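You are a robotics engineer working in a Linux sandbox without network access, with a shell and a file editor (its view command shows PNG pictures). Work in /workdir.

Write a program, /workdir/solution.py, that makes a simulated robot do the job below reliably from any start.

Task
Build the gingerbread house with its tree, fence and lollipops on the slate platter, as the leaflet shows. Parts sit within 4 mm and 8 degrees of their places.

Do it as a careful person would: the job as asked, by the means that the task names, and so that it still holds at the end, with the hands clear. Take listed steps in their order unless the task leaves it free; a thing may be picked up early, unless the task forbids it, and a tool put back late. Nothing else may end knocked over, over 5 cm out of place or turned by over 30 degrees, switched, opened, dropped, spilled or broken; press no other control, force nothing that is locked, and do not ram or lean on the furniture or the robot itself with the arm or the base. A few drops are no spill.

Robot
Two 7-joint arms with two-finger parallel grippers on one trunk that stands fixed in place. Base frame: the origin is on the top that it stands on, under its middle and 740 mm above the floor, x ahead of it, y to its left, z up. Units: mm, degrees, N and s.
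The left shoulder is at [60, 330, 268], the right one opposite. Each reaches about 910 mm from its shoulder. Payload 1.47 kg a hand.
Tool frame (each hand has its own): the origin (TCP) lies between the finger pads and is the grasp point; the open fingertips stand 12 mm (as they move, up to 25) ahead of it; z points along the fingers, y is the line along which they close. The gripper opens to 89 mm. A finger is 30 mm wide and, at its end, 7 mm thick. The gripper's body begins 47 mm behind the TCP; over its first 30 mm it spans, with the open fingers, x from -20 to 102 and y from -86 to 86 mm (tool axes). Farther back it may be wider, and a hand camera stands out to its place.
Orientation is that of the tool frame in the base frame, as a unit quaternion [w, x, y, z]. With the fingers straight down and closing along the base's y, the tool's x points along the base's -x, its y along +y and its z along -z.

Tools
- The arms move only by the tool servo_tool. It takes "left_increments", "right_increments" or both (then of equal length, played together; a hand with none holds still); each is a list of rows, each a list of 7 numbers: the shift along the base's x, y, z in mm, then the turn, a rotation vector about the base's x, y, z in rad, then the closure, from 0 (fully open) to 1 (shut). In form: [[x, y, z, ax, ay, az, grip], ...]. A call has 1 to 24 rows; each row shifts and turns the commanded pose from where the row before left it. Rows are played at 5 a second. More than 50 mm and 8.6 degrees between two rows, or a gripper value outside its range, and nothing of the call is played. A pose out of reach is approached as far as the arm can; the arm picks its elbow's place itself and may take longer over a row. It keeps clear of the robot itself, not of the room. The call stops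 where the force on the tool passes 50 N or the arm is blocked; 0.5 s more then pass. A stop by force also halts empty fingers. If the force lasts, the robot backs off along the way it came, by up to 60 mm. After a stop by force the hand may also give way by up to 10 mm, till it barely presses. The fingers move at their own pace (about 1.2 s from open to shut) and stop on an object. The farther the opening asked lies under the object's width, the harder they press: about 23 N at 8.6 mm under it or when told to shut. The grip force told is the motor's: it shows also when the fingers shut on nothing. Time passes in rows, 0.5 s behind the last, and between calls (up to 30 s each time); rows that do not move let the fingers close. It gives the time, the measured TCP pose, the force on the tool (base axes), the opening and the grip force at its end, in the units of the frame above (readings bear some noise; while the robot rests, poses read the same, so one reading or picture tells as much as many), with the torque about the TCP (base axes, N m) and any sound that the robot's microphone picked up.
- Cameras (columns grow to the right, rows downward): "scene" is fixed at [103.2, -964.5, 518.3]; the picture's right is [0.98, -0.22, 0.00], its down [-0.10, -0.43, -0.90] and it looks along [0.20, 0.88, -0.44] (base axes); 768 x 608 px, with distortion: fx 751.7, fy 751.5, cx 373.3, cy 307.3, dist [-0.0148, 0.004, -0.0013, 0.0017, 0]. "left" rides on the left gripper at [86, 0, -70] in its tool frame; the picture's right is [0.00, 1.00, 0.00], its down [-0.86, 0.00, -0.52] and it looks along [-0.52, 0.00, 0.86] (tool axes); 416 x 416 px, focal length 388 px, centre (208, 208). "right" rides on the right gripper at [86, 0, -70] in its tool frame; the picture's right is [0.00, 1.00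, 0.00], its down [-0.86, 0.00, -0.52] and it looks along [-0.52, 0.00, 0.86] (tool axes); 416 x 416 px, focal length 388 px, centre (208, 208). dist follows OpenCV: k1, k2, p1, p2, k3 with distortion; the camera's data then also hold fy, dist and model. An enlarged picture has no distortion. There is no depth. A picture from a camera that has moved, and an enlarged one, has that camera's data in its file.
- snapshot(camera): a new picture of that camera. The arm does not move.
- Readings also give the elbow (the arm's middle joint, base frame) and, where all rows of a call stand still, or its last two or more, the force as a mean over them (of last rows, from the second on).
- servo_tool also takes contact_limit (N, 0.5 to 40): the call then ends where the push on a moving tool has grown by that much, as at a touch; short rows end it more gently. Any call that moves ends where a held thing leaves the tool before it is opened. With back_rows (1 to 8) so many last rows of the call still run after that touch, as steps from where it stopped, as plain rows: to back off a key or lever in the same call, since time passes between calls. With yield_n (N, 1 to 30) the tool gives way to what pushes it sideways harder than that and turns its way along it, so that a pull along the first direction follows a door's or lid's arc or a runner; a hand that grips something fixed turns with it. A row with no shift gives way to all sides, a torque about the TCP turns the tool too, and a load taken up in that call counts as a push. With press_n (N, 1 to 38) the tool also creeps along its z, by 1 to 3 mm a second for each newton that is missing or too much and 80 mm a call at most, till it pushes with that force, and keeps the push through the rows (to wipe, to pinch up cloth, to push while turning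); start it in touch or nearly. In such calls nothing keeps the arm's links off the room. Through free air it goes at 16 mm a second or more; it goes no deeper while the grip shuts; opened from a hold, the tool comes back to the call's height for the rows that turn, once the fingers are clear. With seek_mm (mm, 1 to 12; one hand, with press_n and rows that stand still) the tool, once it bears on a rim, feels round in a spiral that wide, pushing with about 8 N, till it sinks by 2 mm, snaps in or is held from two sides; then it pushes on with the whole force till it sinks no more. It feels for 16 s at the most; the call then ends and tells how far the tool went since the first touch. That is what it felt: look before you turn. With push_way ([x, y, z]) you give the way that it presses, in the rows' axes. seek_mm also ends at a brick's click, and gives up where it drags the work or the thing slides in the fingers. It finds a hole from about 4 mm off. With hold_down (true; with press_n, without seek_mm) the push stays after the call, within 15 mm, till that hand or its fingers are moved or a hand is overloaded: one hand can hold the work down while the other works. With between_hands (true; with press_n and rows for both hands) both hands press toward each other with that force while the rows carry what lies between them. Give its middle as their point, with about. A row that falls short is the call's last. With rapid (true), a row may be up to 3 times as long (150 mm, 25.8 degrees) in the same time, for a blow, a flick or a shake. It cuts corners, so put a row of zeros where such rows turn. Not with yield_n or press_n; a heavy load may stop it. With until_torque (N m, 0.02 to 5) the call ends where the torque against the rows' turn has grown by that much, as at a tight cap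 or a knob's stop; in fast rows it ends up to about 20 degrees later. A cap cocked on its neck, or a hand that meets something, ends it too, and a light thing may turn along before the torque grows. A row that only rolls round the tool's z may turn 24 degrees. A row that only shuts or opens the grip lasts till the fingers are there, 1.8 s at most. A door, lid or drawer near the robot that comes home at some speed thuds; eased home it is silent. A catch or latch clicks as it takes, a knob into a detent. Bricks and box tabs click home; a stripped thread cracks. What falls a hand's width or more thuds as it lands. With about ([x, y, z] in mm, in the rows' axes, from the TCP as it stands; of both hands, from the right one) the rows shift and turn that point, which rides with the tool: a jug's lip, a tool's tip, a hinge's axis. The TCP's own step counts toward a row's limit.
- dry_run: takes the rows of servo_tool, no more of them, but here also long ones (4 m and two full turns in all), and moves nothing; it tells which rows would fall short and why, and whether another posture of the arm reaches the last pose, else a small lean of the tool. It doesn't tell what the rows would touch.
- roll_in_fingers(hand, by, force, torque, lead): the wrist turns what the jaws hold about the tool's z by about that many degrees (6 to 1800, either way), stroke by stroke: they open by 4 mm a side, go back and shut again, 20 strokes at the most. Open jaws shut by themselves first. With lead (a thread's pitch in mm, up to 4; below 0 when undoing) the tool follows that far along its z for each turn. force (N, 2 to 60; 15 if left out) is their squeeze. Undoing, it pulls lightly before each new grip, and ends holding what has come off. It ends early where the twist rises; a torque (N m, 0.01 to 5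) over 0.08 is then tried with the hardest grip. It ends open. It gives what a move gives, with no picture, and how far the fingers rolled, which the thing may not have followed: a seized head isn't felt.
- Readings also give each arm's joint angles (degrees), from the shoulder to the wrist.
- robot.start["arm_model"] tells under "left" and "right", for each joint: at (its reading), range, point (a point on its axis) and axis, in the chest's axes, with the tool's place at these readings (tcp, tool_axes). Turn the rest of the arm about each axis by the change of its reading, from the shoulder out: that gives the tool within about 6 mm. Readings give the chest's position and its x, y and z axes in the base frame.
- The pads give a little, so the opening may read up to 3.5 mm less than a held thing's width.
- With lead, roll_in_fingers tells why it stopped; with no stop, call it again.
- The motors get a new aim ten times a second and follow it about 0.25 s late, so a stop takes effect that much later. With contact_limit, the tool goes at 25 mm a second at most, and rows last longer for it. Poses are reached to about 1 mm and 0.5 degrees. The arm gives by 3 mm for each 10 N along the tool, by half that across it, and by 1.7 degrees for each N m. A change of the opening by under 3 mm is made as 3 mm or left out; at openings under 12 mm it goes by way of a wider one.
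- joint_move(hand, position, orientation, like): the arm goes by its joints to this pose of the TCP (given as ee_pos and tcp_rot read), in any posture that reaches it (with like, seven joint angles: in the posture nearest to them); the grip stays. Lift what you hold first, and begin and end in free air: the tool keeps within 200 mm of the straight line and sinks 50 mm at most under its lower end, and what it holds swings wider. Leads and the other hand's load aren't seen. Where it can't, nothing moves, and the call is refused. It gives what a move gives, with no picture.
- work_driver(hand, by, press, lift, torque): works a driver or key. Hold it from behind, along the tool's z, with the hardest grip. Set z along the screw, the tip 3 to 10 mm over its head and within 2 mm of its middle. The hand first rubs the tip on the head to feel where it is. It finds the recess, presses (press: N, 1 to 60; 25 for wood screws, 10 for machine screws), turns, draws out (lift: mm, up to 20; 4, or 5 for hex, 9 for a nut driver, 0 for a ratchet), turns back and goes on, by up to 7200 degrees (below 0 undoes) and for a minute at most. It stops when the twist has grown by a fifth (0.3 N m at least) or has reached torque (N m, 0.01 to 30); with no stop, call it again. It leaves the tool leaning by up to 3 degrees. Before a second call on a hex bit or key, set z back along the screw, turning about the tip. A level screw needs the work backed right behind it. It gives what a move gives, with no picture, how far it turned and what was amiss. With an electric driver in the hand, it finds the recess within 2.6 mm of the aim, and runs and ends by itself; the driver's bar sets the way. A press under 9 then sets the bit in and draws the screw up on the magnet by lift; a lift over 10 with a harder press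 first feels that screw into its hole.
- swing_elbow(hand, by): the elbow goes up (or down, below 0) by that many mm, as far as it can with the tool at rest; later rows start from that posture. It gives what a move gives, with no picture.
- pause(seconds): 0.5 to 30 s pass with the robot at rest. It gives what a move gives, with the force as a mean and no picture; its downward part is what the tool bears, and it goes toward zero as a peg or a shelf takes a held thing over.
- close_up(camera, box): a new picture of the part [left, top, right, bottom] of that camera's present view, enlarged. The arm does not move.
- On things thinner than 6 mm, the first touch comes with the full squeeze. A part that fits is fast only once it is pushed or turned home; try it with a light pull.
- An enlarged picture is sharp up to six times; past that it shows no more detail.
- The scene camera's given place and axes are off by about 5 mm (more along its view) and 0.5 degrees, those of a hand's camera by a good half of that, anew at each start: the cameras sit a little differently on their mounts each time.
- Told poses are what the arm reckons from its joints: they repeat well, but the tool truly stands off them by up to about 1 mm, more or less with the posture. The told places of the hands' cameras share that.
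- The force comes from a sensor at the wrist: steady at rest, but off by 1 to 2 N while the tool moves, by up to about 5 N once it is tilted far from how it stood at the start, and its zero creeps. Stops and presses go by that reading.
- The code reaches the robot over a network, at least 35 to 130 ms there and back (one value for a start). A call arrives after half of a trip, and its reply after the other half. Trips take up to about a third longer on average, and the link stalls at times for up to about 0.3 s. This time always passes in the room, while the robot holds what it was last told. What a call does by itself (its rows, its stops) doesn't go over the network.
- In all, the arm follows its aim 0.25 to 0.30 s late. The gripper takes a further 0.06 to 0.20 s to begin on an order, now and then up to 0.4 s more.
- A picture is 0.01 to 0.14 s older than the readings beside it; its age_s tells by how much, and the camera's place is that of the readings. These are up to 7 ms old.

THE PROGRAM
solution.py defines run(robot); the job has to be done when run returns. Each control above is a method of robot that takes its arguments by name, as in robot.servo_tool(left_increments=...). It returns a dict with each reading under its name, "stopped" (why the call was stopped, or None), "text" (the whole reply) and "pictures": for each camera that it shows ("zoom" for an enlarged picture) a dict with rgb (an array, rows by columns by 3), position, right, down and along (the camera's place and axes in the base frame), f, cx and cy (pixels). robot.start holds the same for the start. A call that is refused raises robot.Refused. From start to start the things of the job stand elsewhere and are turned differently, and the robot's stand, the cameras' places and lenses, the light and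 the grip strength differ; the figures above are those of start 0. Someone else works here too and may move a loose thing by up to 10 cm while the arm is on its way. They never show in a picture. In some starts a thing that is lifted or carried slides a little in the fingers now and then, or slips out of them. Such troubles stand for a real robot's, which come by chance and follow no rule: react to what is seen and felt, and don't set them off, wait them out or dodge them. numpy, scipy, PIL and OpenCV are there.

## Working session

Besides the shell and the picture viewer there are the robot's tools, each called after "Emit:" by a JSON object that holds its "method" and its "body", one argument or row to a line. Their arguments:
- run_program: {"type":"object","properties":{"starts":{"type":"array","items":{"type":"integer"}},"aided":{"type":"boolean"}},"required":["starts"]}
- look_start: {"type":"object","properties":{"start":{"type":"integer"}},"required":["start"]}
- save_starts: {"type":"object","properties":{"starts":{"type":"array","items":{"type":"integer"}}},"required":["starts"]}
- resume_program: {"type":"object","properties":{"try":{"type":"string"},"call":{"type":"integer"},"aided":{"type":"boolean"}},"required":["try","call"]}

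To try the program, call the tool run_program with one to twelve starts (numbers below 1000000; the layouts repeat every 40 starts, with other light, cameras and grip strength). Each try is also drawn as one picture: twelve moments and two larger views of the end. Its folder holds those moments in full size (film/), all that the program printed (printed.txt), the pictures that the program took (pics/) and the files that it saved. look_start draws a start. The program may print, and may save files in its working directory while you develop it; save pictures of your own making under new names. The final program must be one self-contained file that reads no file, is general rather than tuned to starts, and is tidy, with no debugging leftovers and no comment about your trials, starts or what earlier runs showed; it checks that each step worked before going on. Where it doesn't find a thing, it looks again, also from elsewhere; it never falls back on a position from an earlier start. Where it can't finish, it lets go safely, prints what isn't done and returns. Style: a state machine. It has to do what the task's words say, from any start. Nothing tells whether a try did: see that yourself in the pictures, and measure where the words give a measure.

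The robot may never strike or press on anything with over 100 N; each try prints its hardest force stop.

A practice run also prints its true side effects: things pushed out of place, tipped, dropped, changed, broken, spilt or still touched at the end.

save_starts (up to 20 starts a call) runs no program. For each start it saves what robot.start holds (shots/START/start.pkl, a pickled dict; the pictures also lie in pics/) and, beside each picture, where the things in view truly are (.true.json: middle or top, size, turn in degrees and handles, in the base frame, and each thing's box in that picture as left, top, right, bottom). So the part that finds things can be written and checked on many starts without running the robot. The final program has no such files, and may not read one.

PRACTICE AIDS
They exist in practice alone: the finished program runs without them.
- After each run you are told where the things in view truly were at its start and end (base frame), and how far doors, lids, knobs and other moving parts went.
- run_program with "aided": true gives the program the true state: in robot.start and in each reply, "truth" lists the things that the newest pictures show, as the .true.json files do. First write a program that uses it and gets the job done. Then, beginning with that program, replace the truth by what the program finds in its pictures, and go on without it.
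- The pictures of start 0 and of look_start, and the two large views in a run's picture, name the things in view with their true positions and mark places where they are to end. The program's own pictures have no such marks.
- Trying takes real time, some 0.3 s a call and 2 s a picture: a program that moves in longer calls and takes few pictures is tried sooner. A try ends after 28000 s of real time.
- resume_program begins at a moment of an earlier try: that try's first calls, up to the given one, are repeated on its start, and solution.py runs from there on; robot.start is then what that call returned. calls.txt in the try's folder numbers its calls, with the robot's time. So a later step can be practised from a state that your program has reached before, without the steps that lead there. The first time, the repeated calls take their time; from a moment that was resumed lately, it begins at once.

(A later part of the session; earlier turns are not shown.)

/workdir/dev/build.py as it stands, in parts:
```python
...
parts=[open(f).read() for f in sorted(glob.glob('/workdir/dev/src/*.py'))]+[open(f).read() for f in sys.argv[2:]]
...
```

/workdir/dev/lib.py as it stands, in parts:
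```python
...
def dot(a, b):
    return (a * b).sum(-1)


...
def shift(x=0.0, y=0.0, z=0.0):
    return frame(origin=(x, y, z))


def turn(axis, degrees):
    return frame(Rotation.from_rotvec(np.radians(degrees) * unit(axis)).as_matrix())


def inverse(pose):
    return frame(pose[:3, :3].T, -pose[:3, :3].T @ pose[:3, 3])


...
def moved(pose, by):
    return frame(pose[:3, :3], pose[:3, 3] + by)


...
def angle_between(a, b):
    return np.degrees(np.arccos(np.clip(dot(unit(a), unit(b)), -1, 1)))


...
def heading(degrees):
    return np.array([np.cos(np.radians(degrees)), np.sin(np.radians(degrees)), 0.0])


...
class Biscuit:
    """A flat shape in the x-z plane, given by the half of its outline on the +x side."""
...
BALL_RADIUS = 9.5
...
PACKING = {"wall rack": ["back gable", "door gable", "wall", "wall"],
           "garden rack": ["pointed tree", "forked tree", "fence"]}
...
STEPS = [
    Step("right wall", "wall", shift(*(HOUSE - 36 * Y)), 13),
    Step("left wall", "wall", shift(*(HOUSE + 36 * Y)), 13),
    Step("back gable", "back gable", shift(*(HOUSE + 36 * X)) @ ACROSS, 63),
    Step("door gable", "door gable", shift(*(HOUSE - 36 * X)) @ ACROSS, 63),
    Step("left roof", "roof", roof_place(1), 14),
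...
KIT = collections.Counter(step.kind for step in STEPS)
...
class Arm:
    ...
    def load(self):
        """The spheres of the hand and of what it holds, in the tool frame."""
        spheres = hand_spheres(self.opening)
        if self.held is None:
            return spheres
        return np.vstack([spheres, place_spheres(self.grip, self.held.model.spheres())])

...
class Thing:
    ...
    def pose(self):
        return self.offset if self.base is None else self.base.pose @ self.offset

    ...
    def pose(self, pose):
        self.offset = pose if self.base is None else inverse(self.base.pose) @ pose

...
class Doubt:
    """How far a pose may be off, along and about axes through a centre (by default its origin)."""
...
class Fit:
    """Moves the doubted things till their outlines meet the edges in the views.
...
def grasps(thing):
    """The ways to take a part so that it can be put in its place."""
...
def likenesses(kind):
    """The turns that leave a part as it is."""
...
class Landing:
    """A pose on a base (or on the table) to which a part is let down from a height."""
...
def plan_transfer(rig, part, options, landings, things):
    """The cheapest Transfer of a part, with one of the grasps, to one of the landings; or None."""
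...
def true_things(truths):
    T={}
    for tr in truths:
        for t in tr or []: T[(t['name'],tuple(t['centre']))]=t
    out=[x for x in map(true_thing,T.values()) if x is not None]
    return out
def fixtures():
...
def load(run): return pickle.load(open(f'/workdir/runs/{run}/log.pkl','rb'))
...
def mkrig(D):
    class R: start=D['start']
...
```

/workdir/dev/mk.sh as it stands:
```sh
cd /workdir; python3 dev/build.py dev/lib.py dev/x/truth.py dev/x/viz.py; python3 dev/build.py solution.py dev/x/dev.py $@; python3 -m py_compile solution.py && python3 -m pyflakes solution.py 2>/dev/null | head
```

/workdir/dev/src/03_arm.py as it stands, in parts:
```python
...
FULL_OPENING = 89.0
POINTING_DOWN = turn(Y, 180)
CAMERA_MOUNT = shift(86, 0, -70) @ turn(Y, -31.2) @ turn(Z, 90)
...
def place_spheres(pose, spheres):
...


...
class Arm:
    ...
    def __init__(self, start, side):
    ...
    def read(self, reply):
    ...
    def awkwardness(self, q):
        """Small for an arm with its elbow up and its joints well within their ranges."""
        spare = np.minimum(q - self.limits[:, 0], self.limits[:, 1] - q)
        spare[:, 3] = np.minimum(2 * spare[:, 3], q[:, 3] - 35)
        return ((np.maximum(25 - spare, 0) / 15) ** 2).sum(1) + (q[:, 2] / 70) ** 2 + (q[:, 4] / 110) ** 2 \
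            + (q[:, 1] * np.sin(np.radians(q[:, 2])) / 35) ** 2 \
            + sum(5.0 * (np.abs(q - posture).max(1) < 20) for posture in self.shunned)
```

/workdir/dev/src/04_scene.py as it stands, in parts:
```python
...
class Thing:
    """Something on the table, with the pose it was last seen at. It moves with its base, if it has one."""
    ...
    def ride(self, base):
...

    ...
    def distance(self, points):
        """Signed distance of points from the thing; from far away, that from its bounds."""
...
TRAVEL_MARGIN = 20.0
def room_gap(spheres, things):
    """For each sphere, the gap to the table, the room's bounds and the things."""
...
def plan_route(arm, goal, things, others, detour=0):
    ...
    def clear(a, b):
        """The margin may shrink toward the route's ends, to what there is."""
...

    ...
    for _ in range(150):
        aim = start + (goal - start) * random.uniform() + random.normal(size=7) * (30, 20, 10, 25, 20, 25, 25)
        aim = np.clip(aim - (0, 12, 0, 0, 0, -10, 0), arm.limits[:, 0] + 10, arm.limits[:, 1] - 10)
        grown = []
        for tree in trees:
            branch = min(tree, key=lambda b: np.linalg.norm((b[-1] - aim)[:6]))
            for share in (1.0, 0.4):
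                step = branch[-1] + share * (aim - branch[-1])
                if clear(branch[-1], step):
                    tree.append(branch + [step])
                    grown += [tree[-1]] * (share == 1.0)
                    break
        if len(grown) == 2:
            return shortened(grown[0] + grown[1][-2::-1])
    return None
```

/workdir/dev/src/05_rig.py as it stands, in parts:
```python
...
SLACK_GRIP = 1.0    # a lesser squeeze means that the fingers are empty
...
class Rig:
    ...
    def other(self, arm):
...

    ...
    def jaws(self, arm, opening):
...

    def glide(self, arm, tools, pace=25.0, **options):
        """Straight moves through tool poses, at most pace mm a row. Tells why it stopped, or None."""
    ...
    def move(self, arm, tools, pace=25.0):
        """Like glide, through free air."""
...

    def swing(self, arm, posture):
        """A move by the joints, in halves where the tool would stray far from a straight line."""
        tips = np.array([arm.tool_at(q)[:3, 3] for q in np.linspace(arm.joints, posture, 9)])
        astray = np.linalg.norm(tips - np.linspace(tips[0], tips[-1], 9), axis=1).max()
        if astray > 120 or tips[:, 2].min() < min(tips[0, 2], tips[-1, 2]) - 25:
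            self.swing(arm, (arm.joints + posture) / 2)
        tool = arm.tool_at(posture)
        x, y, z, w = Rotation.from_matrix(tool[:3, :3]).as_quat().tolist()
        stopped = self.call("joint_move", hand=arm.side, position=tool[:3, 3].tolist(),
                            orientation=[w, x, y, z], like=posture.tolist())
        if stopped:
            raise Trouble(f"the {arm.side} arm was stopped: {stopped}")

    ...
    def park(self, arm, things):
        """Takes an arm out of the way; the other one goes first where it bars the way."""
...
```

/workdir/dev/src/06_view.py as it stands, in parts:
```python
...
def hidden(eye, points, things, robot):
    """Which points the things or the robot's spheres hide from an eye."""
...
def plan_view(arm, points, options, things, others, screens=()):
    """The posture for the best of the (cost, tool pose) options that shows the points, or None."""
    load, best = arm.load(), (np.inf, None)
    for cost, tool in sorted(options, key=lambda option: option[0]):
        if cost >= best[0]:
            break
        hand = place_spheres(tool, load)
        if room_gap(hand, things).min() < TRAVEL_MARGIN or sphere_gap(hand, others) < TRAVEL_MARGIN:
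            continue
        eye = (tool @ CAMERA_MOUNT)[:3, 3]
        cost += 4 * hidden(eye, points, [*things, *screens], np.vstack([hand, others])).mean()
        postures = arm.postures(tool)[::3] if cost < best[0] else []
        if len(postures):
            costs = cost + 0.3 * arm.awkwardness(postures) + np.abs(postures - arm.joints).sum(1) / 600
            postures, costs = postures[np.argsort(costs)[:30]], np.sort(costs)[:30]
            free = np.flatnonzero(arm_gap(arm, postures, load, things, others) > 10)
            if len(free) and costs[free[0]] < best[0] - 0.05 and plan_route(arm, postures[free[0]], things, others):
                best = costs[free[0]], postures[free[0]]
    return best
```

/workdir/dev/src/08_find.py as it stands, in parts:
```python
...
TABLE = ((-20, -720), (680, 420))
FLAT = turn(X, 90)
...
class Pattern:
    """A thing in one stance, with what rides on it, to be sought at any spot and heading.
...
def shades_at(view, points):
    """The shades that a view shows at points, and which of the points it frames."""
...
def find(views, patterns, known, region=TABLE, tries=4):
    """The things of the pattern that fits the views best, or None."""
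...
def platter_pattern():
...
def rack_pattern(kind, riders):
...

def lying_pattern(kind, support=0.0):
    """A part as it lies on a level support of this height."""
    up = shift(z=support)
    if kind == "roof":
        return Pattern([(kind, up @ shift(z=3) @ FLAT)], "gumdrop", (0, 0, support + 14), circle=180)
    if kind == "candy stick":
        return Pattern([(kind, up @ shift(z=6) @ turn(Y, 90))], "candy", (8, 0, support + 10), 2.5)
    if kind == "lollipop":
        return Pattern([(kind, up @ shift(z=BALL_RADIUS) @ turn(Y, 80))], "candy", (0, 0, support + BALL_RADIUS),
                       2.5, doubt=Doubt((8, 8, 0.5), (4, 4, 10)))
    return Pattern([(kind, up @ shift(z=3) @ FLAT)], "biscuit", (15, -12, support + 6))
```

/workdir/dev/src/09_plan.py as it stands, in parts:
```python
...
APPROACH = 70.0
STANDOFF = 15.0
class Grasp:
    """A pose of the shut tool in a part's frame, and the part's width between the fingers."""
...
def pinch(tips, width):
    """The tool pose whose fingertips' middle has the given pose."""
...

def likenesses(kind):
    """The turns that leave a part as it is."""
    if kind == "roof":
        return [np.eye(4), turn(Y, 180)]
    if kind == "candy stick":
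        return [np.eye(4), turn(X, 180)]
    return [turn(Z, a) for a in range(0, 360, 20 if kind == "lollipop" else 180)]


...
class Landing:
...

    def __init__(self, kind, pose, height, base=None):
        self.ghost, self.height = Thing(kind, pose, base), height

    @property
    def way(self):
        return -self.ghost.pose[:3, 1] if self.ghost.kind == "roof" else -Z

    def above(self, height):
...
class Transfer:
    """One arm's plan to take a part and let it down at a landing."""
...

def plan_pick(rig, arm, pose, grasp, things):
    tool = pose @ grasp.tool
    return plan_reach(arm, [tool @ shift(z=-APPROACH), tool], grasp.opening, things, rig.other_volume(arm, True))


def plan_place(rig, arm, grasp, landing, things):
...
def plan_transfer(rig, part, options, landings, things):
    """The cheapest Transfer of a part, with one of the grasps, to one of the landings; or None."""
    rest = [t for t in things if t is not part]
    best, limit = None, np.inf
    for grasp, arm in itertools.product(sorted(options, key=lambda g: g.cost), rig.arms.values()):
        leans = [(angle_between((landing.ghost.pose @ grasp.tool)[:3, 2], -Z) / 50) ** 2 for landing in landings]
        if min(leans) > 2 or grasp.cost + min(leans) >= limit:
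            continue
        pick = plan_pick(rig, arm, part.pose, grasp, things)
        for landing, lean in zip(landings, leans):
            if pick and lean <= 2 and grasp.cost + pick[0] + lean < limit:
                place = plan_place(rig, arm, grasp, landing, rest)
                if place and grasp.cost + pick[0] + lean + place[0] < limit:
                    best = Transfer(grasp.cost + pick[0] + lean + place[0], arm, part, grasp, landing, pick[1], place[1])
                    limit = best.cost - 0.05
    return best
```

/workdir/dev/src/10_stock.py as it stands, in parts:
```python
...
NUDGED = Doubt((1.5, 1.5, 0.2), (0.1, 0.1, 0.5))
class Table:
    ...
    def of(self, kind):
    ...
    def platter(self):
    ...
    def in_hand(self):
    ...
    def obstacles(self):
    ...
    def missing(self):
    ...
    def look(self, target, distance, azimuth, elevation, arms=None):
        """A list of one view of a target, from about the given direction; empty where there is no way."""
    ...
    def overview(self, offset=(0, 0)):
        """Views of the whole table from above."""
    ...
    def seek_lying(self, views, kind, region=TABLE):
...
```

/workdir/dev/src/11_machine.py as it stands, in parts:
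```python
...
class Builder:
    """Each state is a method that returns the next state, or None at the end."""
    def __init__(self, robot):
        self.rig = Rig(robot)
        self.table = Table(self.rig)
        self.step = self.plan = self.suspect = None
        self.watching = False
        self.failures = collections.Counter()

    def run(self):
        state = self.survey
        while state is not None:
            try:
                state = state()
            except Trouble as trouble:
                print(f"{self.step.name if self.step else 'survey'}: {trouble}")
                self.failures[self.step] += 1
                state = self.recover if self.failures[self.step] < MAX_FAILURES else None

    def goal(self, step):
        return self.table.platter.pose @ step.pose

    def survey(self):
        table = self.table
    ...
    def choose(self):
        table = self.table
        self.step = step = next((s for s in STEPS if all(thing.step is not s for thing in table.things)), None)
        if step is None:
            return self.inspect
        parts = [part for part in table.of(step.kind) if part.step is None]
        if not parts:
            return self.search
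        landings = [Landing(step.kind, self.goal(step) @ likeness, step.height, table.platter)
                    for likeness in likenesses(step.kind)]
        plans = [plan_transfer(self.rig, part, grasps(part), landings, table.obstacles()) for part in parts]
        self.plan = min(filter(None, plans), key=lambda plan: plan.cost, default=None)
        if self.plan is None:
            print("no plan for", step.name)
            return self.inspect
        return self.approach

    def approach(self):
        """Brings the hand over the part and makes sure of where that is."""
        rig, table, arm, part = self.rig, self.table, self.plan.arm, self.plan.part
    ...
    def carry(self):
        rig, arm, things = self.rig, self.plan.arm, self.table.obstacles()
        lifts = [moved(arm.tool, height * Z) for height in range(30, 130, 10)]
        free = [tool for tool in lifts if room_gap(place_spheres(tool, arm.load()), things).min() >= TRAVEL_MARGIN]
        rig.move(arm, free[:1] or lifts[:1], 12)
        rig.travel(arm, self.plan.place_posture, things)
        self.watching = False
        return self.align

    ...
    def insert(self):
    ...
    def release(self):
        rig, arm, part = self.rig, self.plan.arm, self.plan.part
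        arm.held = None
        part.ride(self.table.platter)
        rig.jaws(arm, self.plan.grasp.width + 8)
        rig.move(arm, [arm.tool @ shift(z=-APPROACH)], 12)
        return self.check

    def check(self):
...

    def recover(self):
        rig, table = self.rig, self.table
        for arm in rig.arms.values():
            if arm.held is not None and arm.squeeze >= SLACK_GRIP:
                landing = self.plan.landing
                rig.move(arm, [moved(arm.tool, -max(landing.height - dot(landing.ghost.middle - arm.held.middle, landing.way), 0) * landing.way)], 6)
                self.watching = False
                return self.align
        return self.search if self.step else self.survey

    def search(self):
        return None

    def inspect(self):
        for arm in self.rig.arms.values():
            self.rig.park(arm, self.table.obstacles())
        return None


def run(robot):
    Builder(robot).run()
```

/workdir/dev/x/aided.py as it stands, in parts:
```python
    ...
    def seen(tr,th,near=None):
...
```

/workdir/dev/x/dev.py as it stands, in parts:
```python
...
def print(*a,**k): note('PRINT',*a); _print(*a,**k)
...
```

View /workdir/dev/m1.png

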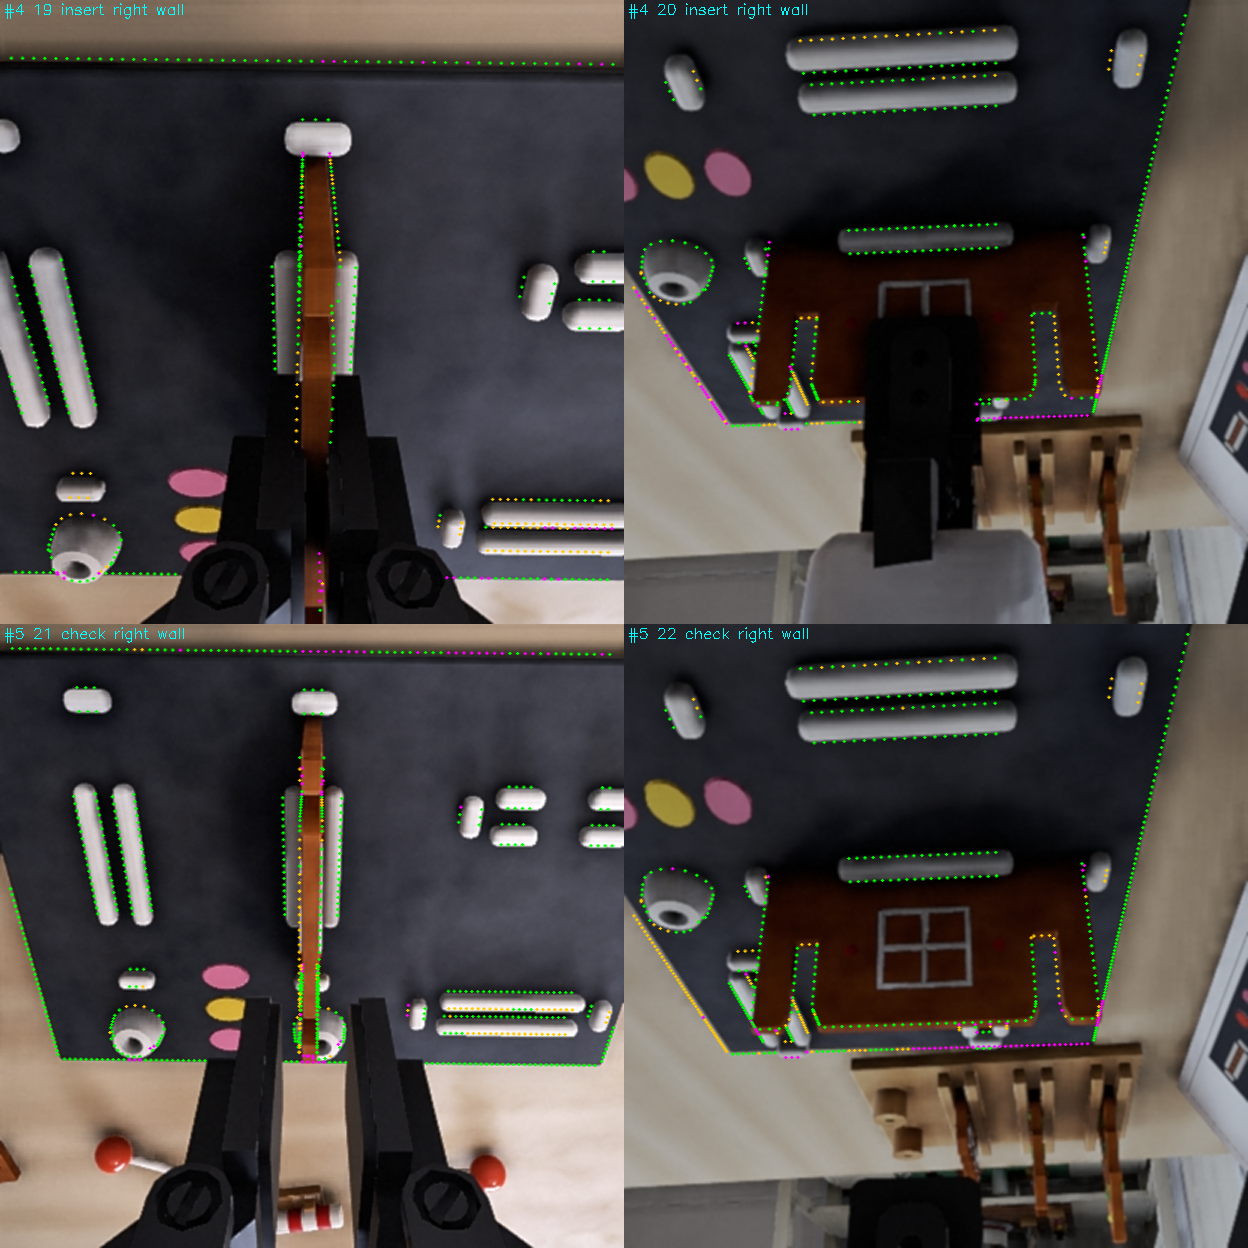

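```bash
cd /workdir; sed -n '/left roof/,$p' runs/018_start10/notes.txt | head -40 | cut -c1-170; cd dev; python3 t7.py 018_start10
```

```text
 191  341 == left roof left cost 0.7
 196  354    fit#21 [50] roof m0.92/164 [0.9 1.5 0.1] [-0.4 -0.3  0.1]
 199  360 pick open 16.0 squeeze 4.9 cpu 0
 202  366 carry open 16.0 squeeze 4.0 cpu 0
 207  372    fit#22 [51, 52] P m0.85/463 [ 0.2 -0.2] | roof m0.77/229 [-0.5  0.  -0.1] [0.8 0.3 0.2]
 212  376    fit#23 [53, 54] P m0.83/457 [ 0.1 -0.2] | roof m0.85/207 [ 0.1 -0.6  0.1] [-0.1  0.1 -0.1]
 212  376 align open 16.0 squeeze 4.7 cpu 1
 217  383    fit#24 [55, 56] P m0.81/453 [-0.   0.5] | roof m0.74/156 [-0.3  0.2 -0.2] [ 0.9 -0.1 -0. ]
 217  383 insert open 16.4 squeeze 4.8 misfit 1.4 0.6 cpu 0
 223  389    fit#25 [57, 58] P m0.87/521 [-0.5 -0.2] | roof m0.73/204 [-0.1 -0.   0.7] [-0.3 -0.3 -0.3]
 224  392 check  misfit 1.5 0.5 cpu 0
 224  392 == right roof right cost 3.7
 229  400    fit#26 [59] roof m0.96/176 [-0.6 -0.7  0.1] [ 0.1  0.4 -0. ]
 232  405 pick open 15.5 squeeze 6.5 cpu 0
 234  409 carry open 15.5 squeeze 6.1 cpu 0
 241  419    fit#27 [60, 61] P m0.87/283 [0.2 0.2] | roof m0.74/210 [ 0.4 -0.5  0.2] [ 1.   0.5 -0.7]
 246  424    fit#28 [62, 63] P m0.85/229 [0.1 0.4] | roof m0.72/202 [-0.4 -0.2  0.3] [ 0.  -0.3  0.1]
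 246  424 align open 15.5 squeeze 5.9 cpu 1
 251  430    fit#29 [64, 65] P m0.88/206 [-0.1  0.4] | roof m0.59/135 [0.4 0.2 0.3] [ 0.2  0.  -0.6]
 251  430 insert open 15.5 squeeze 6.2 misfit 1.3 0.3 cpu 0
 257  437    fit#30 [66, 67] P m0.88/314 [-0.1 -0.5] | roof m0.74/213 [-0.1 -1.  -0.9] [-0.1 -0.  -0.1]
 259  442 check  misfit 1.3 0.3 cpu 0
 259  442 == candy stick right cost 2.9
 264  448    fit#31 [68] candy s m0.76/257 [-0.1  0.5 -0. ] [-0.5 -0.   0.1]
 267  454 pick open 12.0 squeeze 10.9 cpu 0
 270  457 REFUSED joint_move it found no way there; nothing moved
 271  457 REFUSED joint_move it found no way there; nothing moved
 273  458 REFUSED joint_move it found no way there; nothing moved
 275  460 REFUSED joint_move it found no way there; nothing moved
 275  460 carry open 12.0 squeeze 10.9 cpu 1
 275  460 PRINT candy stick: no free way for the right arm
 278  463    fit#32 [69] P m0.00/0 [0. 0.] | candy s m0.71/186 [ 1.2 -0.1 -0.3] [ 0.1 -0.1 -0.3]
 278  463    fit#33 [69] P m0.00/0 [0. 0.] | candy s m0.39/173 [-0.3  0.5  2.4] [-0.3 -0.9 -1. ]
 278  463    fit#34 [69] P m0.00/0 [0. 0.] | candy s m0.48/194 [-1.2 -0.   1.5] [-0.1 -4.5 -0.6]
 278  463    fit#35 [69] P m0.00/0 [0. 0.] | candy s m0.71/186 [ 1.2 -0.1 -0.3] [ 0.1 -0.1 -0.3]
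 278  463    fit#36 [69] P m0.00/0 [0. 0.] | candy s m0.39/173 [-0.3  0.5  2.4] [-0.3 -0.9 -1. ]
 278  463    fit#37 [69] P m0.00/0 [0. 0.] | candy s m0.48/194 [-1.2 -0.   1.5] [-0.1 -4.5 -0.6]
 278  463    fit#38 [69] P m0.00/0 [0. 0.] | candy s m0.71/186 [ 1.2 -0.1 -0.3] [ 0.1 -0.1 -0.3]
 278  463    fit#39 [69] P m0.00/0 [0. 0.] | candy s m0.39/173 [-0.3  0.5  2.4] [-0.3 -0.9 -1. ]
 278  463    fit#40 [69] P m0.00/0 [0. 0.] | candy s m0.48/194 [-1.2 -0.   1.5] [-0.1 -4.5 -0.6]
269 right [ 97.5 -38.9 -47.1 156.9 146.4 -57.  -18. ] -> [ 52.92 -24.85 -23.3  148.93  73.28  -3.5   -1.51] tool [ 214.6 -250.8  138.2] [ 506.17 -162.23  284.99] other at [359.9 379.1 399.5] [ -7.5 -31.6  -1.3 117.6  -0.6  94.  -18.6]
  other [395. 401. 407. 413. 419. 425. 432. 439. 446. 450. 451. 452. 453.]
  own [ 35.  55.  76.  93. 105. 114. 125. 134. 136. 138. 139. 141. 143.]
  trunk [136. 143. 150. 157. 165. 172. 180. 188. 197. 205. 208. 206. 204.]
  z [139. 140. 147. 157. 172. 188. 206. 224. 241. 256. 269. 279. 285.] astray 61.0
270 right [ 97.5 -38.9 -47.1 156.9 146.4 -57.  -18. ] -> [ 52.92 -24.85 -23.3  148.93  73.28  -3.5   -1.51] tool [ 214.6 -250.8  138.2] [ 506.17 -162.23  284.99] other at [359.9 379.1 399.5] [ -7.5 -31.6  -1.3 117.6  -0.6  94.  -18.6]
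  other [395. 401. 407. 413. 419. 425. 432. 439. 446. 450. 451. 452. 453.]
  own [ 35.  55.  76.  93. 105. 114. 125. 134. 136. 138. 139. 141. 143.]
  trunk [136. 143. 150. 157. 165. 172. 180. 188. 197. 205. 208. 206. 204.]
  z [139. 140. 147. 157. 172. 188. 206. 224. 241. 256. 269. 279. 285.] astray 61.0
272 right [ 81.  -42.9 -51.6 162.1 141.6 -44.4  -8.7] -> [ 58.57 -27.59 -11.9  141.82  64.35  -2.51  -6.13] tool [ 237.8 -269.2  102.5] [458.23 -24.18 404.17] other at [359.7 379.1 399.4] [ -7.5 -31.6  -1.3 117.6  -0.6  93.9 -18.6]
  other [461. 461. 460. 459. 457. 455. 452. 449. 430. 408. 385. 349. 314.]
  own [ 36.  55.  73.  89. 105. 122. 135. 139. 144. 148. 153. 157. 161.]
  trunk [204. 203. 202. 201. 199. 196. 193. 190. 186. 182. 177. 165. 153.]
  z [103. 115. 135. 159. 188. 219. 252. 285. 315. 344. 368. 389. 404.] astray 112.0
274 right [ 96.2 -34.6 -35.2 152.4  97.6 -20.9  -7.5] -> [ 72.69 -16.91 -25.75 146.71  71.02  -2.89  -1.34] tool [363.8 -37.6 245.5] [443.77 -26.12 246.9 ] other at [359.7 379.3 399.4] [ -7.5 -31.6  -1.3 117.6  -0.6  93.9 -18.6]
  other [347. 350. 351. 348. 346. 345. 343. 342. 342. 342. 342. 343. 345.]
  own [134. 135. 136. 138. 139. 140. 141. 143. 144. 145. 146. 148. 149.]
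  trunk [108. 111. 115. 119. 123. 127. 131. 136. 141. 146. 152. 158. 160.]
  z [246. 250. 254. 257. 259. 260. 261. 261. 260. 258. 255. 251. 247.] astray 16.0
[[-175.  175.]
 [ -75.  118.]
 [-175.  175.]
 [  -3.  181.]
 [-175.  175.]
 [ -95.  178.]
 [-175.  175.]]
```

```bash
cd /workdir/dev; cat feas.py | head -40; ls ../shots | wc -l; ls ../shots | tr '\n' ' '
```

```text
from lib import *
import pickle,time,sys,glob
for f in sorted(glob.glob('../runs/008_*/log.pkl')):
  D=pickle.load(open(f,'rb'))
  class R: start=D['start']
  rig=Rig(R)
  things=fixtures()+true_things([l['truth'] for l in D['log']])
  P=[t for t in things if t.kind=='platter'][0]
  out=[];t0=time.time()
  for name,kind,pose,pre,h in STEPS:
    c=[t for t in things if t.kind==kind and t.place is None]
    if not c: out.append('MISSING '+name); continue
    th=c[0]; G=P.pose@pose
    p=plan_transfer(rig,th,grasps(th),[G@s for s in likenesses(kind)],way_of(kind,G),h,things)
    out.append('NONE(%s %s)'%(name,th.pose[:2,3].round()) if p is None else '%s%.1f'%(p.arm.side[0],p.cost))
    th.pose=G; th.place=name
  print(f.split('/')[2],*out,'%.0fs'%(time.time()-t0))
30
0 1 10 11 12 13 14 15 16 17 18 19 2 20 21 22 23 24 25 26 27 28 29 3 4 5 6 7 8 9 
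```

```bash
cd /workdir/dev; cat > feas.py <<'EOF'
from lib import *
for f in sorted(glob.glob('../runs/008_*/log.pkl')):
 D=pickle.load(open(f,'rb'))
 for lim in (-95,8):
  rig=mkrig(D)
  for a in rig.arms.values(): a.limits[5,0]=lim
  things=fixtures()+true_things([l['truth'] for l in D['log']])
  P=[t for t in things if t.kind=='platter'][0]
  out=[];t0=time.time()
  for st in STEPS:
    c=[t for t in things if t.kind==st.kind and t.step is None]
    if not c: out.append('MISSING '+st.name); continue
    G=P.pose@st.pose
    ps=[plan_transfer(rig,th,grasps(th),[Landing(st.kind,G@s,st.height) for s in likenesses(st.kind)],things) for th in c]
    p=min(filter(None,ps),key=lambda p:p.cost,default=None)
    th=p.part if p else c[0]
    out.append('NONE' if p is None else '%s%.1f'%(p.arm.side[0],p.cost)+'*'*bool(min(p.pick_posture[5],p.place_posture[5])<10))
    th.pose=G; th.step=st
  print('%-8s'%f.split('/')[2][4:],*out,'%.0fs'%(time.time()-t0))
EOF
timeout 570 python3 feas.py 2>/dev/null
```

```text
start0   l0.4 l1.8 l0.2 l0.2 r1.5 r3.8* l0.0 r1.3 r1.5 r0.2 r1.7 l2.2 9s
start0   l0.4 l1.8 l0.2 l0.2 r1.7 l4.5 l0.0 r1.3 r1.5 r0.5 r1.7 l2.2 7s
start1   l0.4 l1.8 l0.2 l0.2 r3.7 r4.7* l0.0 r1.1 r1.4 r0.2 r1.9 r2.2 7s
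start1   l0.4 l1.8 l0.2 l0.2 r3.7 NONE l0.0 r1.1 r1.4 r0.5 r1.9 r2.2 6s
start10  r0.5 l1.8 r0.3 r0.2 l0.7 r3.7 r2.9* r1.1 r0.7 r0.2 l1.7* r2.5 8s
start10  r0.5 l1.8 r0.3 r0.2 l0.7 r3.7 NONE r1.1 r0.7 r0.4 r1.8 r3.2 8s
start12  r0.4 l1.8 r0.2 l0.2 r0.6 r3.4* l1.3 r1.1 r0.7 r0.3 r2.2 r2.9 7s
start12  r0.4 l1.8 r0.2 l0.2 r1.1 r6.1 l1.3 r1.1 r0.7 r0.5 r2.2 r2.9 5s
start13  l0.5 l1.9 l0.2 l0.2 r0.6 r4.2* l0.0 r1.0 r0.7 r0.2 r6.0* NONE 6s
start13  l0.5 l1.9 l0.2 l0.2 r0.8 l5.4 l0.0 r1.1 r0.7 r0.6 NONE NONE 4s
start14  r0.5 l1.8 r0.2 r0.2 l0.7 r3.7 r2.8* r1.5 r0.7 r0.2 r2.5 r4.1* 8s
start14  r0.5 l1.8 r0.2 r0.2 l1.1 r3.7 NONE r1.5 r0.7 r0.4 r2.5 NONE 5s
start18  r0.4 l1.8 r0.2 l0.2 r0.6 r3.4 r3.0* r1.0 r0.7 r0.2 r2.4* NONE 6s
start18  r0.4 l1.8 r0.2 l0.2 l1.0 r3.4 NONE r1.0 r0.7 r0.5 r2.7 NONE 5s
start2   l0.5 l1.8 l0.2 l0.2 r1.4 r4.3* l0.0 l1.0 r0.7 l0.2 r2.7 NONE 8s
start2   l0.5 l1.8 l0.2 l0.2 r1.4 NONE l0.1 l1.0 r0.7 l0.2 r2.7 NONE 6s
start26  l0.4 l1.8 l0.3 l0.2 r0.6 l1.9 l0.0 r1.0 r0.7 r0.2 r1.9 r2.6 7s
start26  l0.4 l1.8 l0.3 l0.2 r0.6 l1.9 l0.0 r1.0 r0.7 l0.2 r1.9 r2.6 6s
start29  l0.4 l1.8 l0.2 l0.2 r1.3 r4.0* l0.0 r1.0 r0.7 r0.2 r2.0 NONE 7s
start29  l0.4 l1.8 l0.2 l0.2 r1.3 NONE l0.1 r1.0 r0.7 l0.2 r2.0 NONE 5s
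start3   l0.4 r1.8 l0.2 l0.2 r0.5 l3.6 l0.0 r1.1 r0.7 r0.2 l1.5* NONE 6s
start3   l0.4 r1.8 l0.2 l0.2 r0.5 l3.6 l0.2 r1.1 r0.7 r0.6 l1.7 NONE 5s
start8   l0.4 l1.8 l0.2 l0.2 r0.5 l0.6 l0.0 r1.0 r0.7 r0.2 l2.1 r2.6 4s
start8   l0.4 l1.8 l0.2 l0.2 r0.5 l0.7 l0.0 r1.0 r0.7 l0.2 l2.1 r2.6 5s
```

```bash
cd /workdir/dev; python3 - <<'EOF'
from lib import *
D=pickle.load(open('../runs/015_start10/jm.pkl','rb'))
for r in sorted(D['out'],key=lambda r:r['b'][5]):
    if r['b'][5]<22: print(round(r['a'][5]),round(r['b'][5]),round(np.abs(r['got']-r['b']).max()) if r['ok'] else 'REF',end=' | ')
print()
for r in D['out']:
    if not r['ok'] or np.abs(r['got']-r['b']).max()>10: print(r['a'].round(),r['b'].round(),r.get('got'),{k:round(v.min()) for k,v in r['f'].items()})
EOF
```

```text
[ -75.  -52.    2.  139.   14.  114. -148.] [ -90. -100.   22.  150.   34.  114.  -21.] None {'trunk': 35, 'trunkh': 252, 'other': 209, 'own': 29, 'room': 74, 'low': 174}
[-63. -45.  52. 124.  39.  93.  53.] [-100. -109.   34.  120.   48.  156.  -72.] None {'trunk': 37, 'trunkh': 205, 'other': 178, 'own': 141, 'room': 83, 'low': 140}
[-38. -31.   0. 117.   0.  94. -28.] [-85. -97.  44. 138.  42. 102.  27.] [-73.3 -85.8  46.2 139.9  34.8  92.6  37. ] {'trunk': 19, 'trunkh': 252, 'other': 35, 'own': 116, 'room': 23, 'low': 186}
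[-39. -31.   1. 117.   0.  94. -29.] [-71. -82.  34. 149.  23. 110. 101.] None {'trunk': 13, 'trunkh': 247, 'other': 231, 'own': 22, 'room': 21, 'low': 214}
[-39. -31.   1. 117.   0.  94. -29.] [-101.  -78.   45.  147.   24.  122.  133.] None {'trunk': 34, 'trunkh': 282, 'other': 268, 'own': 18, 'room': 45, 'low': 214}
[-39. -31.   1. 117.   0.  94. -29.] [-84. -90.  30. 144.  37. 123.  28.] None {'trunk': 25, 'trunkh': 253, 'other': 217, 'own': 39, 'room': 25, 'low': 212}
[-39. -31.   1. 117.   0.  94. -29.] [-89. -88.  33. 150.  36. 124.   2.] None {'trunk': 36, 'trunkh': 270, 'other': 226, 'own': 11, 'room': 31, 'low': 214}
[-60. -32.  62. 115.  22.  83. -82.] [ -96.  -90.   27.  148.   36.  146. -170.] None {'trunk': 38, 'trunkh': 185, 'other': 227, 'own': 26, 'room': 94, 'low': 213}
[ -56.  -56.   27.  141.   38.  104. -128.] [ -99. -103.   34.  125.   60.  143.  -66.] [-82.2 -89.8  43.7 127.3  55.3 126.3 -54.5] {'trunk': 33, 'trunkh': 211, 'other': 193, 'own': 95, 'room': 34, 'low': 164}
[-100.  -56.   68.  116.   37.  110.  143.] [-118. -103.   29.  145.   40.  133.    6.] None {'trunk': 37, 'trunkh': 308, 'other': 267, 'own': 33, 'room': 128, 'low': 162}
[-100.  -56.   68.  116.   37.  110.  143.] [-106. -104.   24.  125.   33.  171.  155.] [-73.5  77.7 138.9 142.8 -28.2  89.5 -39. ] {'trunk': 34, 'trunkh': 111, 'other': 218, 'own': 58, 'room': 128, 'low': 159}
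[-39. -31.   0. 117.   0.  94. -28.] [-100.  -98.   32.  158.   52.  139. -145.] None {'trunk': 40, 'trunkh': 230, 'other': 220, 'own': 26, 'room': 29, 'low': 182}
[-86. -66.  55. 143.  48.  92.   7.] [-125. -107.   25.  130.   15.  155.   95.] None {'trunk': 35, 'trunkh': 181, 'other': 254, 'own': 41, 'room': 125, 'low': 149}
[-38. -31.  -0. 117.   0.  94. -28.] [-88. -85.  16. 155.  40. 111. -92.] None {'trunk': 36, 'trunkh': 280, 'other': 231, 'own': 56, 'room': 25, 'low': 214}
[-38. -31.   0. 117.   0.  94. -28.] [-94. -82.  10. 154.  10. 113.   0.] None {'trunk': 38, 'trunkh': 297, 'other': 243, 'own': 18, 'room': 30, 'low': 214}
[-76. -62.  52. 132.  26.  94.  85.] [ -95. -111.   31.  152.   50.  135.  -96.] None {'trunk': 37, 'trunkh': 221, 'other': 208, 'own': 52, 'room': 106, 'low': 133}
[ -91.  -82.   17.  150.   41.  121. -110.] [-110. -110.    9.  123.    8.  159.   45.] None {'trunk': 36, 'trunkh': 84, 'other': 207, 'own': 23, 'room': 137, 'low': 137}
[-70. -81.  42. 138.  42. 113. -76.] [-132. -111.   27.  123.   72.  159.    8.] [-98.2 -84.3  49.4 127.7  61.1 122.4  26.7] {'trunk': 16, 'trunkh': 231, 'other': 210, 'own': 130, 'room': 71, 'low': 133}
[-25.  34.  85. 115. -23.  54. -49.] [ 13.  35.  94.  93. -37.  85.  31.] None {'trunk': 51, 'trunkh': 73, 'other': 25, 'own': 223, 'room': 72, 'low': 194}
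[-38. -31.  -0. 117.  -0.  94. -28.] [-90. -98.  30. 149.  32. 123.  66.] None {'trunk': 20, 'trunkh': 233, 'other': 209, 'own': 15, 'room': 21, 'low': 181}
[-69. -72.  35. 160.  34.  87. -58.] [-117.  -99.   33.  141.   30.  133.  101.] None {'trunk': 37, 'trunkh': 275, 'other': 231, 'own': 16, 'room': 63, 'low': 179}
[-50. -49.  45. 153.  41.  95.  14.] [ -94. -105.   30.  141.   41.  135.   56.] None {'trunk': 26, 'trunkh': 205, 'other': 194, 'own': 45, 'room': 48, 'low': 156}
[-92. -67.  40. 141.  30. 107. 143.] [-94. -86.   9. 154.  18.  98. -33.] None {'trunk': 39, 'trunkh': 317, 'other': 233, 'own': 43, 'room': 150, 'low': 214}
[-88. -59.  66. 130.  51.  86.   0.] [ -83. -105.   33.  159.   38.   96.    0.] None {'trunk': 9, 'trunkh': 264, 'other': 202, 'own': 68, 'room': 64, 'low': 157}
[-83. -75.  47. 146.  39.  96.  60.] [-136. -108.   23.  107.   33.  165.   78.] [-97.  -81.4  48.7 115.9  42.1 135.6 128.4] {'trunk': 37, 'trunkh': 260, 'other': 236, 'own': 85, 'room': 127, 'low': 143}
[-81. -70.  28. 144.  40. 100. -74.] [-126. -104.   34.  133.   61.  144.   37.] [-104.1  -87.1   42.9  136.4   56.   122.3   51.1] {'trunk': 34, 'trunkh': 319, 'other': 244, 'own': 106, 'room': 110, 'low': 160}
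[-87. -54.  60. 126.  21.  98. 110.] [-130.  -91.   11.  141.   25.  141. -144.] None {'trunk': 35, 'trunkh': 233, 'other': 294, 'own': 20, 'room': 146, 'low': 208}
```

```bash
cd /workdir/dev; python3 - <<'EOF'
def sub(f,a,b,n=1):
    s=open(f).read(); assert a in s,(f,a); open(f,'w').write(s.replace(a,b,n))
sub('src/03_arm.py','''        spare[:, 3] = np.minimum(2 * spare[:, 3], q[:, 3] - 35)
''','''        spare[:, 3] = np.minimum(2 * spare[:, 3], q[:, 3] - 35)
        spare[:, 5] = np.minimum(spare[:, 5], 2 * (np.abs(q[:, 5]) - STRAIGHT_WRIST))
''')
sub('src/03_arm.py','''POINTING_DOWN =''','''STRAIGHT_WRIST = 14.0   # the robot won't stop with its sixth joint nearer to zero
POINTING_DOWN =''')
sub('src/04_scene.py','''                if clear(branch[-1], step):''','''                if abs(step[5]) > STRAIGHT_WRIST and clear(branch[-1], step):''')
sub('src/05_rig.py','''            self.swing(arm, (arm.joints + posture) / 2)
''','''            stops = [arm.joints + share * (posture - arm.joints) for share in (0.5, 0.4, 0.6, 0.3, 0.7, 0.2, 0.8)]
            self.swing(arm, next((q for q in stops if abs(q[5]) > STRAIGHT_WRIST), stops[0]))
''')
sub('src/09_plan.py','''    def __init__(self, kind, pose, height, base=None):
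        self.ghost, self.height = Thing(kind, pose, base), height

    @property
    def way(self):
        return -self.ghost.pose[:3, 1] if self.ghost.kind == "roof" else -Z
''','''    def __init__(self, kind, pose, height, base=None, cost=0.0):
        self.ghost, self.height, self.cost = Thing(kind, pose, base), height, cost

    @property
    def way(self):
        return -self.ghost.pose[:3, 1] if self.ghost.kind == "roof" else -Z
''')
sub('src/09_plan.py','''        leans = [(angle_between((landing.ghost.pose @ grasp.tool)[:3, 2], -Z) / 50) ** 2 for landing in landings]
        if min(leans) > 2 or grasp.cost + min(leans) >= limit:
            continue
        pick = plan_pick(rig, arm, part.pose, grasp, things)
        for landing, lean in zip(landings, leans):
            if pick and lean <= 2 and grasp.cost + pick[0] + lean < limit:
                place = plan_place(rig, arm, grasp, landing, rest)
                if place and grasp.cost + pick[0] + lean + place[0] < limit:
                    best = Transfer(grasp.cost + pick[0] + lean + place[0], arm, part, grasp, landing, pick[1], place[1])
                    limit = best.cost - 0.05
    return best
''','''        costs = [grasp.cost + landing.cost + lean_cost(landing.ghost.pose @ grasp.tool) for landing in landings]
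        pick = min(costs) < limit and plan_pick(rig, arm, part.pose, grasp, things)
        for landing, cost in zip(landings, costs):
            place = pick and cost + pick[0] < limit and plan_place(rig, arm, grasp, landing, rest)
            if place and cost + pick[0] + place[0] < limit:
                best = Transfer(cost + pick[0] + place[0], arm, part, grasp, landing, pick[1], place[1])
                limit = best.cost - 0.05
    return best


def plan_relay(rig, part, spots, landings, things):
    """The cheapest Transfer of a part to a spot on the table from which it can go to a landing; or None."""
    rest, stops = [t for t in things if t is not part], []
    for spot, degrees in itertools.product(spots, range(0, 360, 60)):
        pose = shift(*spot) @ turn(Z, degrees) @ lying(part.kind)
        ghost = Thing(part.kind, pose)
        onward = plan_transfer(rig, ghost, grasps(ghost), landings, rest + [ghost])
        if onward:
            stops.append(Landing(part.kind, pose, 12, cost=onward.cost))
    stops = sorted(stops, key=lambda stop: stop.cost)[:12]
    return stops and plan_transfer(rig, part, loose_grasps(part), stops, things) or None
''')
sub('src/09_plan.py','''def plan_pick(''','''def lean_cost(tool):
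    lean = angle_between(tool[:3, 2], -Z)
    return (lean / 50) ** 2 if lean < 70 else np.inf


def plan_pick(''')
sub('src/09_plan.py','''def likenesses(kind):''','''def loose_grasps(thing):
    """The ways to take a part that is only to be laid down elsewhere."""
    if thing.kind != "lollipop":
        return grasps(thing)
    found = []
    for azimuth, lean in itertools.product(range(0, 360, 30), (0, -15, 15, -30, 30)):
        tips = shift(*thing.pose[:3, 3]) @ turn(Z, azimuth) @ turn(Y, 180 + lean) @ shift(-lean / 4.6, 0, 6.0 - abs(lean) / 30)
        askew = abs(dot(tips[:3, 1], thing.pose[:3, 2]))
        found.append(Grasp(inverse(thing.pose) @ pinch(tips, 19), 2 * BALL_RADIUS, askew + abs(lean) / 30, 12))
    return found


def likenesses(kind):''')
sub('src/08_find.py','''def lying_pattern(kind, support=0.0):
    """A part as it lies on a level support of this height."""
    up = shift(z=support)
    if kind == "roof":
        return Pattern([(kind, up @ shift(z=3) @ FLAT)], "gumdrop", (0, 0, support + 14), circle=180)
    if kind == "candy stick":
        return Pattern([(kind, up @ shift(z=6) @ turn(Y, 90))], "candy", (8, 0, support + 10), 2.5)
    if kind == "lollipop":
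        return Pattern([(kind, up @ shift(z=BALL_RADIUS) @ turn(Y, 80))], "candy", (0, 0, support + BALL_RADIUS),
                       2.5, doubt=Doubt((8, 8, 0.5), (4, 4, 10)))
    return Pattern([(kind, up @ shift(z=3) @ FLAT)], "biscuit", (15, -12, support + 6))''','''def lying(kind):
    """The pose of a part that lies on the table."""
    if kind == "candy stick":
        return shift(z=6) @ turn(Y, 90)
    if kind == "lollipop":
        return shift(z=BALL_RADIUS) @ turn(Y, 80)
    return shift(z=Biscuit.HALF_THICKNESS) @ FLAT


def lying_pattern(kind, support=0.0):
    """A part as it lies on a level support of this height."""
    members = [(kind, shift(z=support) @ lying(kind))]
    if kind == "roof":
        return Pattern(members, "gumdrop", (0, 0, support + 14), circle=180)
    if kind == "candy stick":
        return Pattern(members, "candy", (8, 0, support + 10), 2.5)
    if kind == "lollipop":
        return Pattern(members, "candy", (0, 0, support + BALL_RADIUS), 2.5, doubt=Doubt((8, 8, 0.5), (4, 4, 10)))
    return Pattern(members, "biscuit", (15, -12, support + 6))''')
open('src/10_stock.py','a').write('''
    def free_spots(self, count=5):
        """Spots where the table is bare, with the most room round them."""
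        views = self.overview()
        spots = np.mgrid[150:560:20, -580:200:20].reshape(2, -1).T
        ring = [r * heading(a) for r in (15, 35, 55, 70) for a in range(0, 360, 30)]
        points = np.insert(spots, 2, 0, axis=1)[:, None] + ring
        bare = np.zeros(points.shape[:2], bool)
        for view in views:
            (light, *tints), framed = shades_at(view, points)
            plain = np.abs(np.moveaxis(tints, 0, -1) - view.table[1:]).max(-1) < 0.14
            bare |= framed & plain & (light > view.table[0] - 0.7)
        centres = np.insert(spots, 2, 30, axis=1)
        room = np.min([thing.distance(centres) for thing in self.obstacles()], axis=0)
        merit = np.minimum(room, 110) - 0.1 * np.linalg.norm(centres - self.platter.middle, axis=1)
        chosen = []
        for i in np.argsort(-merit):
            if bare[i].mean() > 0.95 and room[i] > 60 and all(np.linalg.norm(spots[i] - s) > 70 for s in chosen):
                chosen.append(spots[i])
        return chosen[:count]

    def take_stock(self, views, region=TABLE):
        """Checks the known things against the views, and seeks those that have gone."""
        for base in [self.platter, *(rack for kind in PACKING for rack in self.of(kind))]:
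            before = base.pose
            fit = Fit(views, {base: NUDGED}, self.things)
            if fit.seen[base] > 150 and fit.match[base] < 0.4:
                rest = [thing for thing in self.things if base not in (thing, thing.base)]
                riders = [(thing.kind, thing.offset) for thing in self.things if thing.base is base]
                found = find(views, [platter_pattern() if base is self.platter else rack_pattern(base.kind, riders)], rest)
                base.pose = found[0].pose if found else before
        for part in [thing for thing in self.things if thing.kind in KIT and thing not in self.in_hand()]:
            fit = Fit(views, {part: Doubt(1.5, 2)}, self.things, 4.0)
            if fit.seen[part] > 60 and fit.match[part] < 0.35:
                self.things.remove(part)
        for kind in list(self.missing().elements()):
            self.seek_lying(views, kind, region)
''')
s=open('src/11_machine.py').read()
s=s.replace('''        if self.plan is None:
            print("no plan for", step.name)
            return self.inspect
        return self.approach
''','''        if self.plan is None:
            self.plan = plan_relay(self.rig, parts[0], table.free_spots(), landings, table.obstacles())
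        if self.plan is None:
            print("no plan for", step.name)
            return self.inspect
        return self.approach
''')
s=s.replace('''        self.watching = False
        return self.align

    def watch''','''        self.watching = False
        return self.align if self.plan.landing.ghost.base else self.set_down

    def set_down(self):
        """Lays the part on the table, to take it anew."""
        arm, part, landing = self.plan.arm, self.plan.part, self.plan.landing
        self.rig.move(arm, [landing.above(landing.height + 8) @ inverse(arm.grip)], 8)
        self.rig.glide(arm, [landing.above(-1) @ inverse(arm.grip)], 1.5, contact_limit=4)
        self.let_go(arm)
        return self.choose

    def let_go(self, arm):
        arm.held = None
        self.rig.jaws(arm, self.plan.grasp.width + 8)
        self.rig.move(arm, [arm.tool @ shift(z=-APPROACH)], 12)

    def watch''')
s=s.replace('''        rig, arm, part = self.rig, self.plan.arm, self.plan.part
        arm.held = None
        part.ride(self.table.platter)
        rig.jaws(arm, self.plan.grasp.width + 8)
        rig.move(arm, [arm.tool @ shift(z=-APPROACH)], 12)
        return self.check
''','''        self.let_go(self.plan.arm)
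        self.plan.part.ride(self.table.platter)
        return self.check
''')
s=s[:s.index('    def recover')]+'''    def recover(self):
        """Gets the hand clear after a trouble, and picks the state from which to go on."""
        rig, table = self.rig, self.table
        if self.plan is None:
            return self.search if self.step else self.survey
        arm, part, landing = self.plan.arm, self.plan.part, self.plan.landing
        if arm.held is None:
            if room_gap(place_spheres(arm.tool, arm.load()), table.obstacles()).min() < TRAVEL_MARGIN:
                rig.jaws(arm, max(arm.opening, self.plan.grasp.opening))
                rig.move(arm, [arm.tool @ shift(z=-APPROACH)], 12)
            return self.search
        if arm.squeeze < SLACK_GRIP:
            self.suspect, arm.held = part.middle, None
            table.things.remove(part)
            rig.jaws(arm, self.plan.grasp.opening)
            rig.move(arm, [moved(arm.tool, max(30, 170 - arm.tool[2, 3]) * Z)], 12)
            return self.search
        offset = landing.ghost.middle - part.middle
        if np.linalg.norm(offset) < landing.height + STANDOFF:
            rig.move(arm, [moved(arm.tool, (dot(offset, landing.way) - landing.height - STANDOFF) * landing.way)], 6)
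        rig.park(rig.other(arm), table.obstacles())
        place = plan_place(rig, arm, self.plan.grasp, landing, table.obstacles())
        if place:
            self.plan.place_posture = place[1]
        return self.carry

    def search(self):
        """Looks round the suspect spot from several sides, then over the whole table."""
        table, self.plan = self.table, None
        for arm in self.rig.arms.values():
            self.rig.park(arm, table.obstacles())
        spot = np.append(self.suspect[:2], 20)
        views = table.look(spot, 420, 0, 90)
        for azimuth in (-70, 70, 0):
            views += table.look(spot, 360, azimuth, 55)
        table.take_stock(views, (spot[:2] - 160, spot[:2] + 160))
        if table.missing():
            table.take_stock(views + table.overview())
        if table.missing():
            print(f"not in sight: {', '.join(table.missing())}")
            return self.inspect
        return self.choose

    def inspect(self):
        for arm in self.rig.arms.values():
            self.rig.park(arm, self.table.obstacles())
        return None


def run(robot):
    Builder(robot).run()
'''
s=s.replace('''        lifts = [moved(arm.tool, height * Z) for height in range(30, 130, 10)]''','''        lifts = [moved(arm.tool, height * Z) for height in range(0, 130, 10)]''').replace('free[:1] or lifts[:1]','free[:1] or [lifts[3]]')
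open('src/11_machine.py','w').write(s)
sub('src/06_view.py','hidden(eye, points, [*things, *screens], np.vstack([hand, others])).mean()','hidden(eye, points, [*things, *screens], np.vstack([hand, others])).sum() / max(len(points), 1)')
EOF
sh mk.sh
```

```text
(no output)
```

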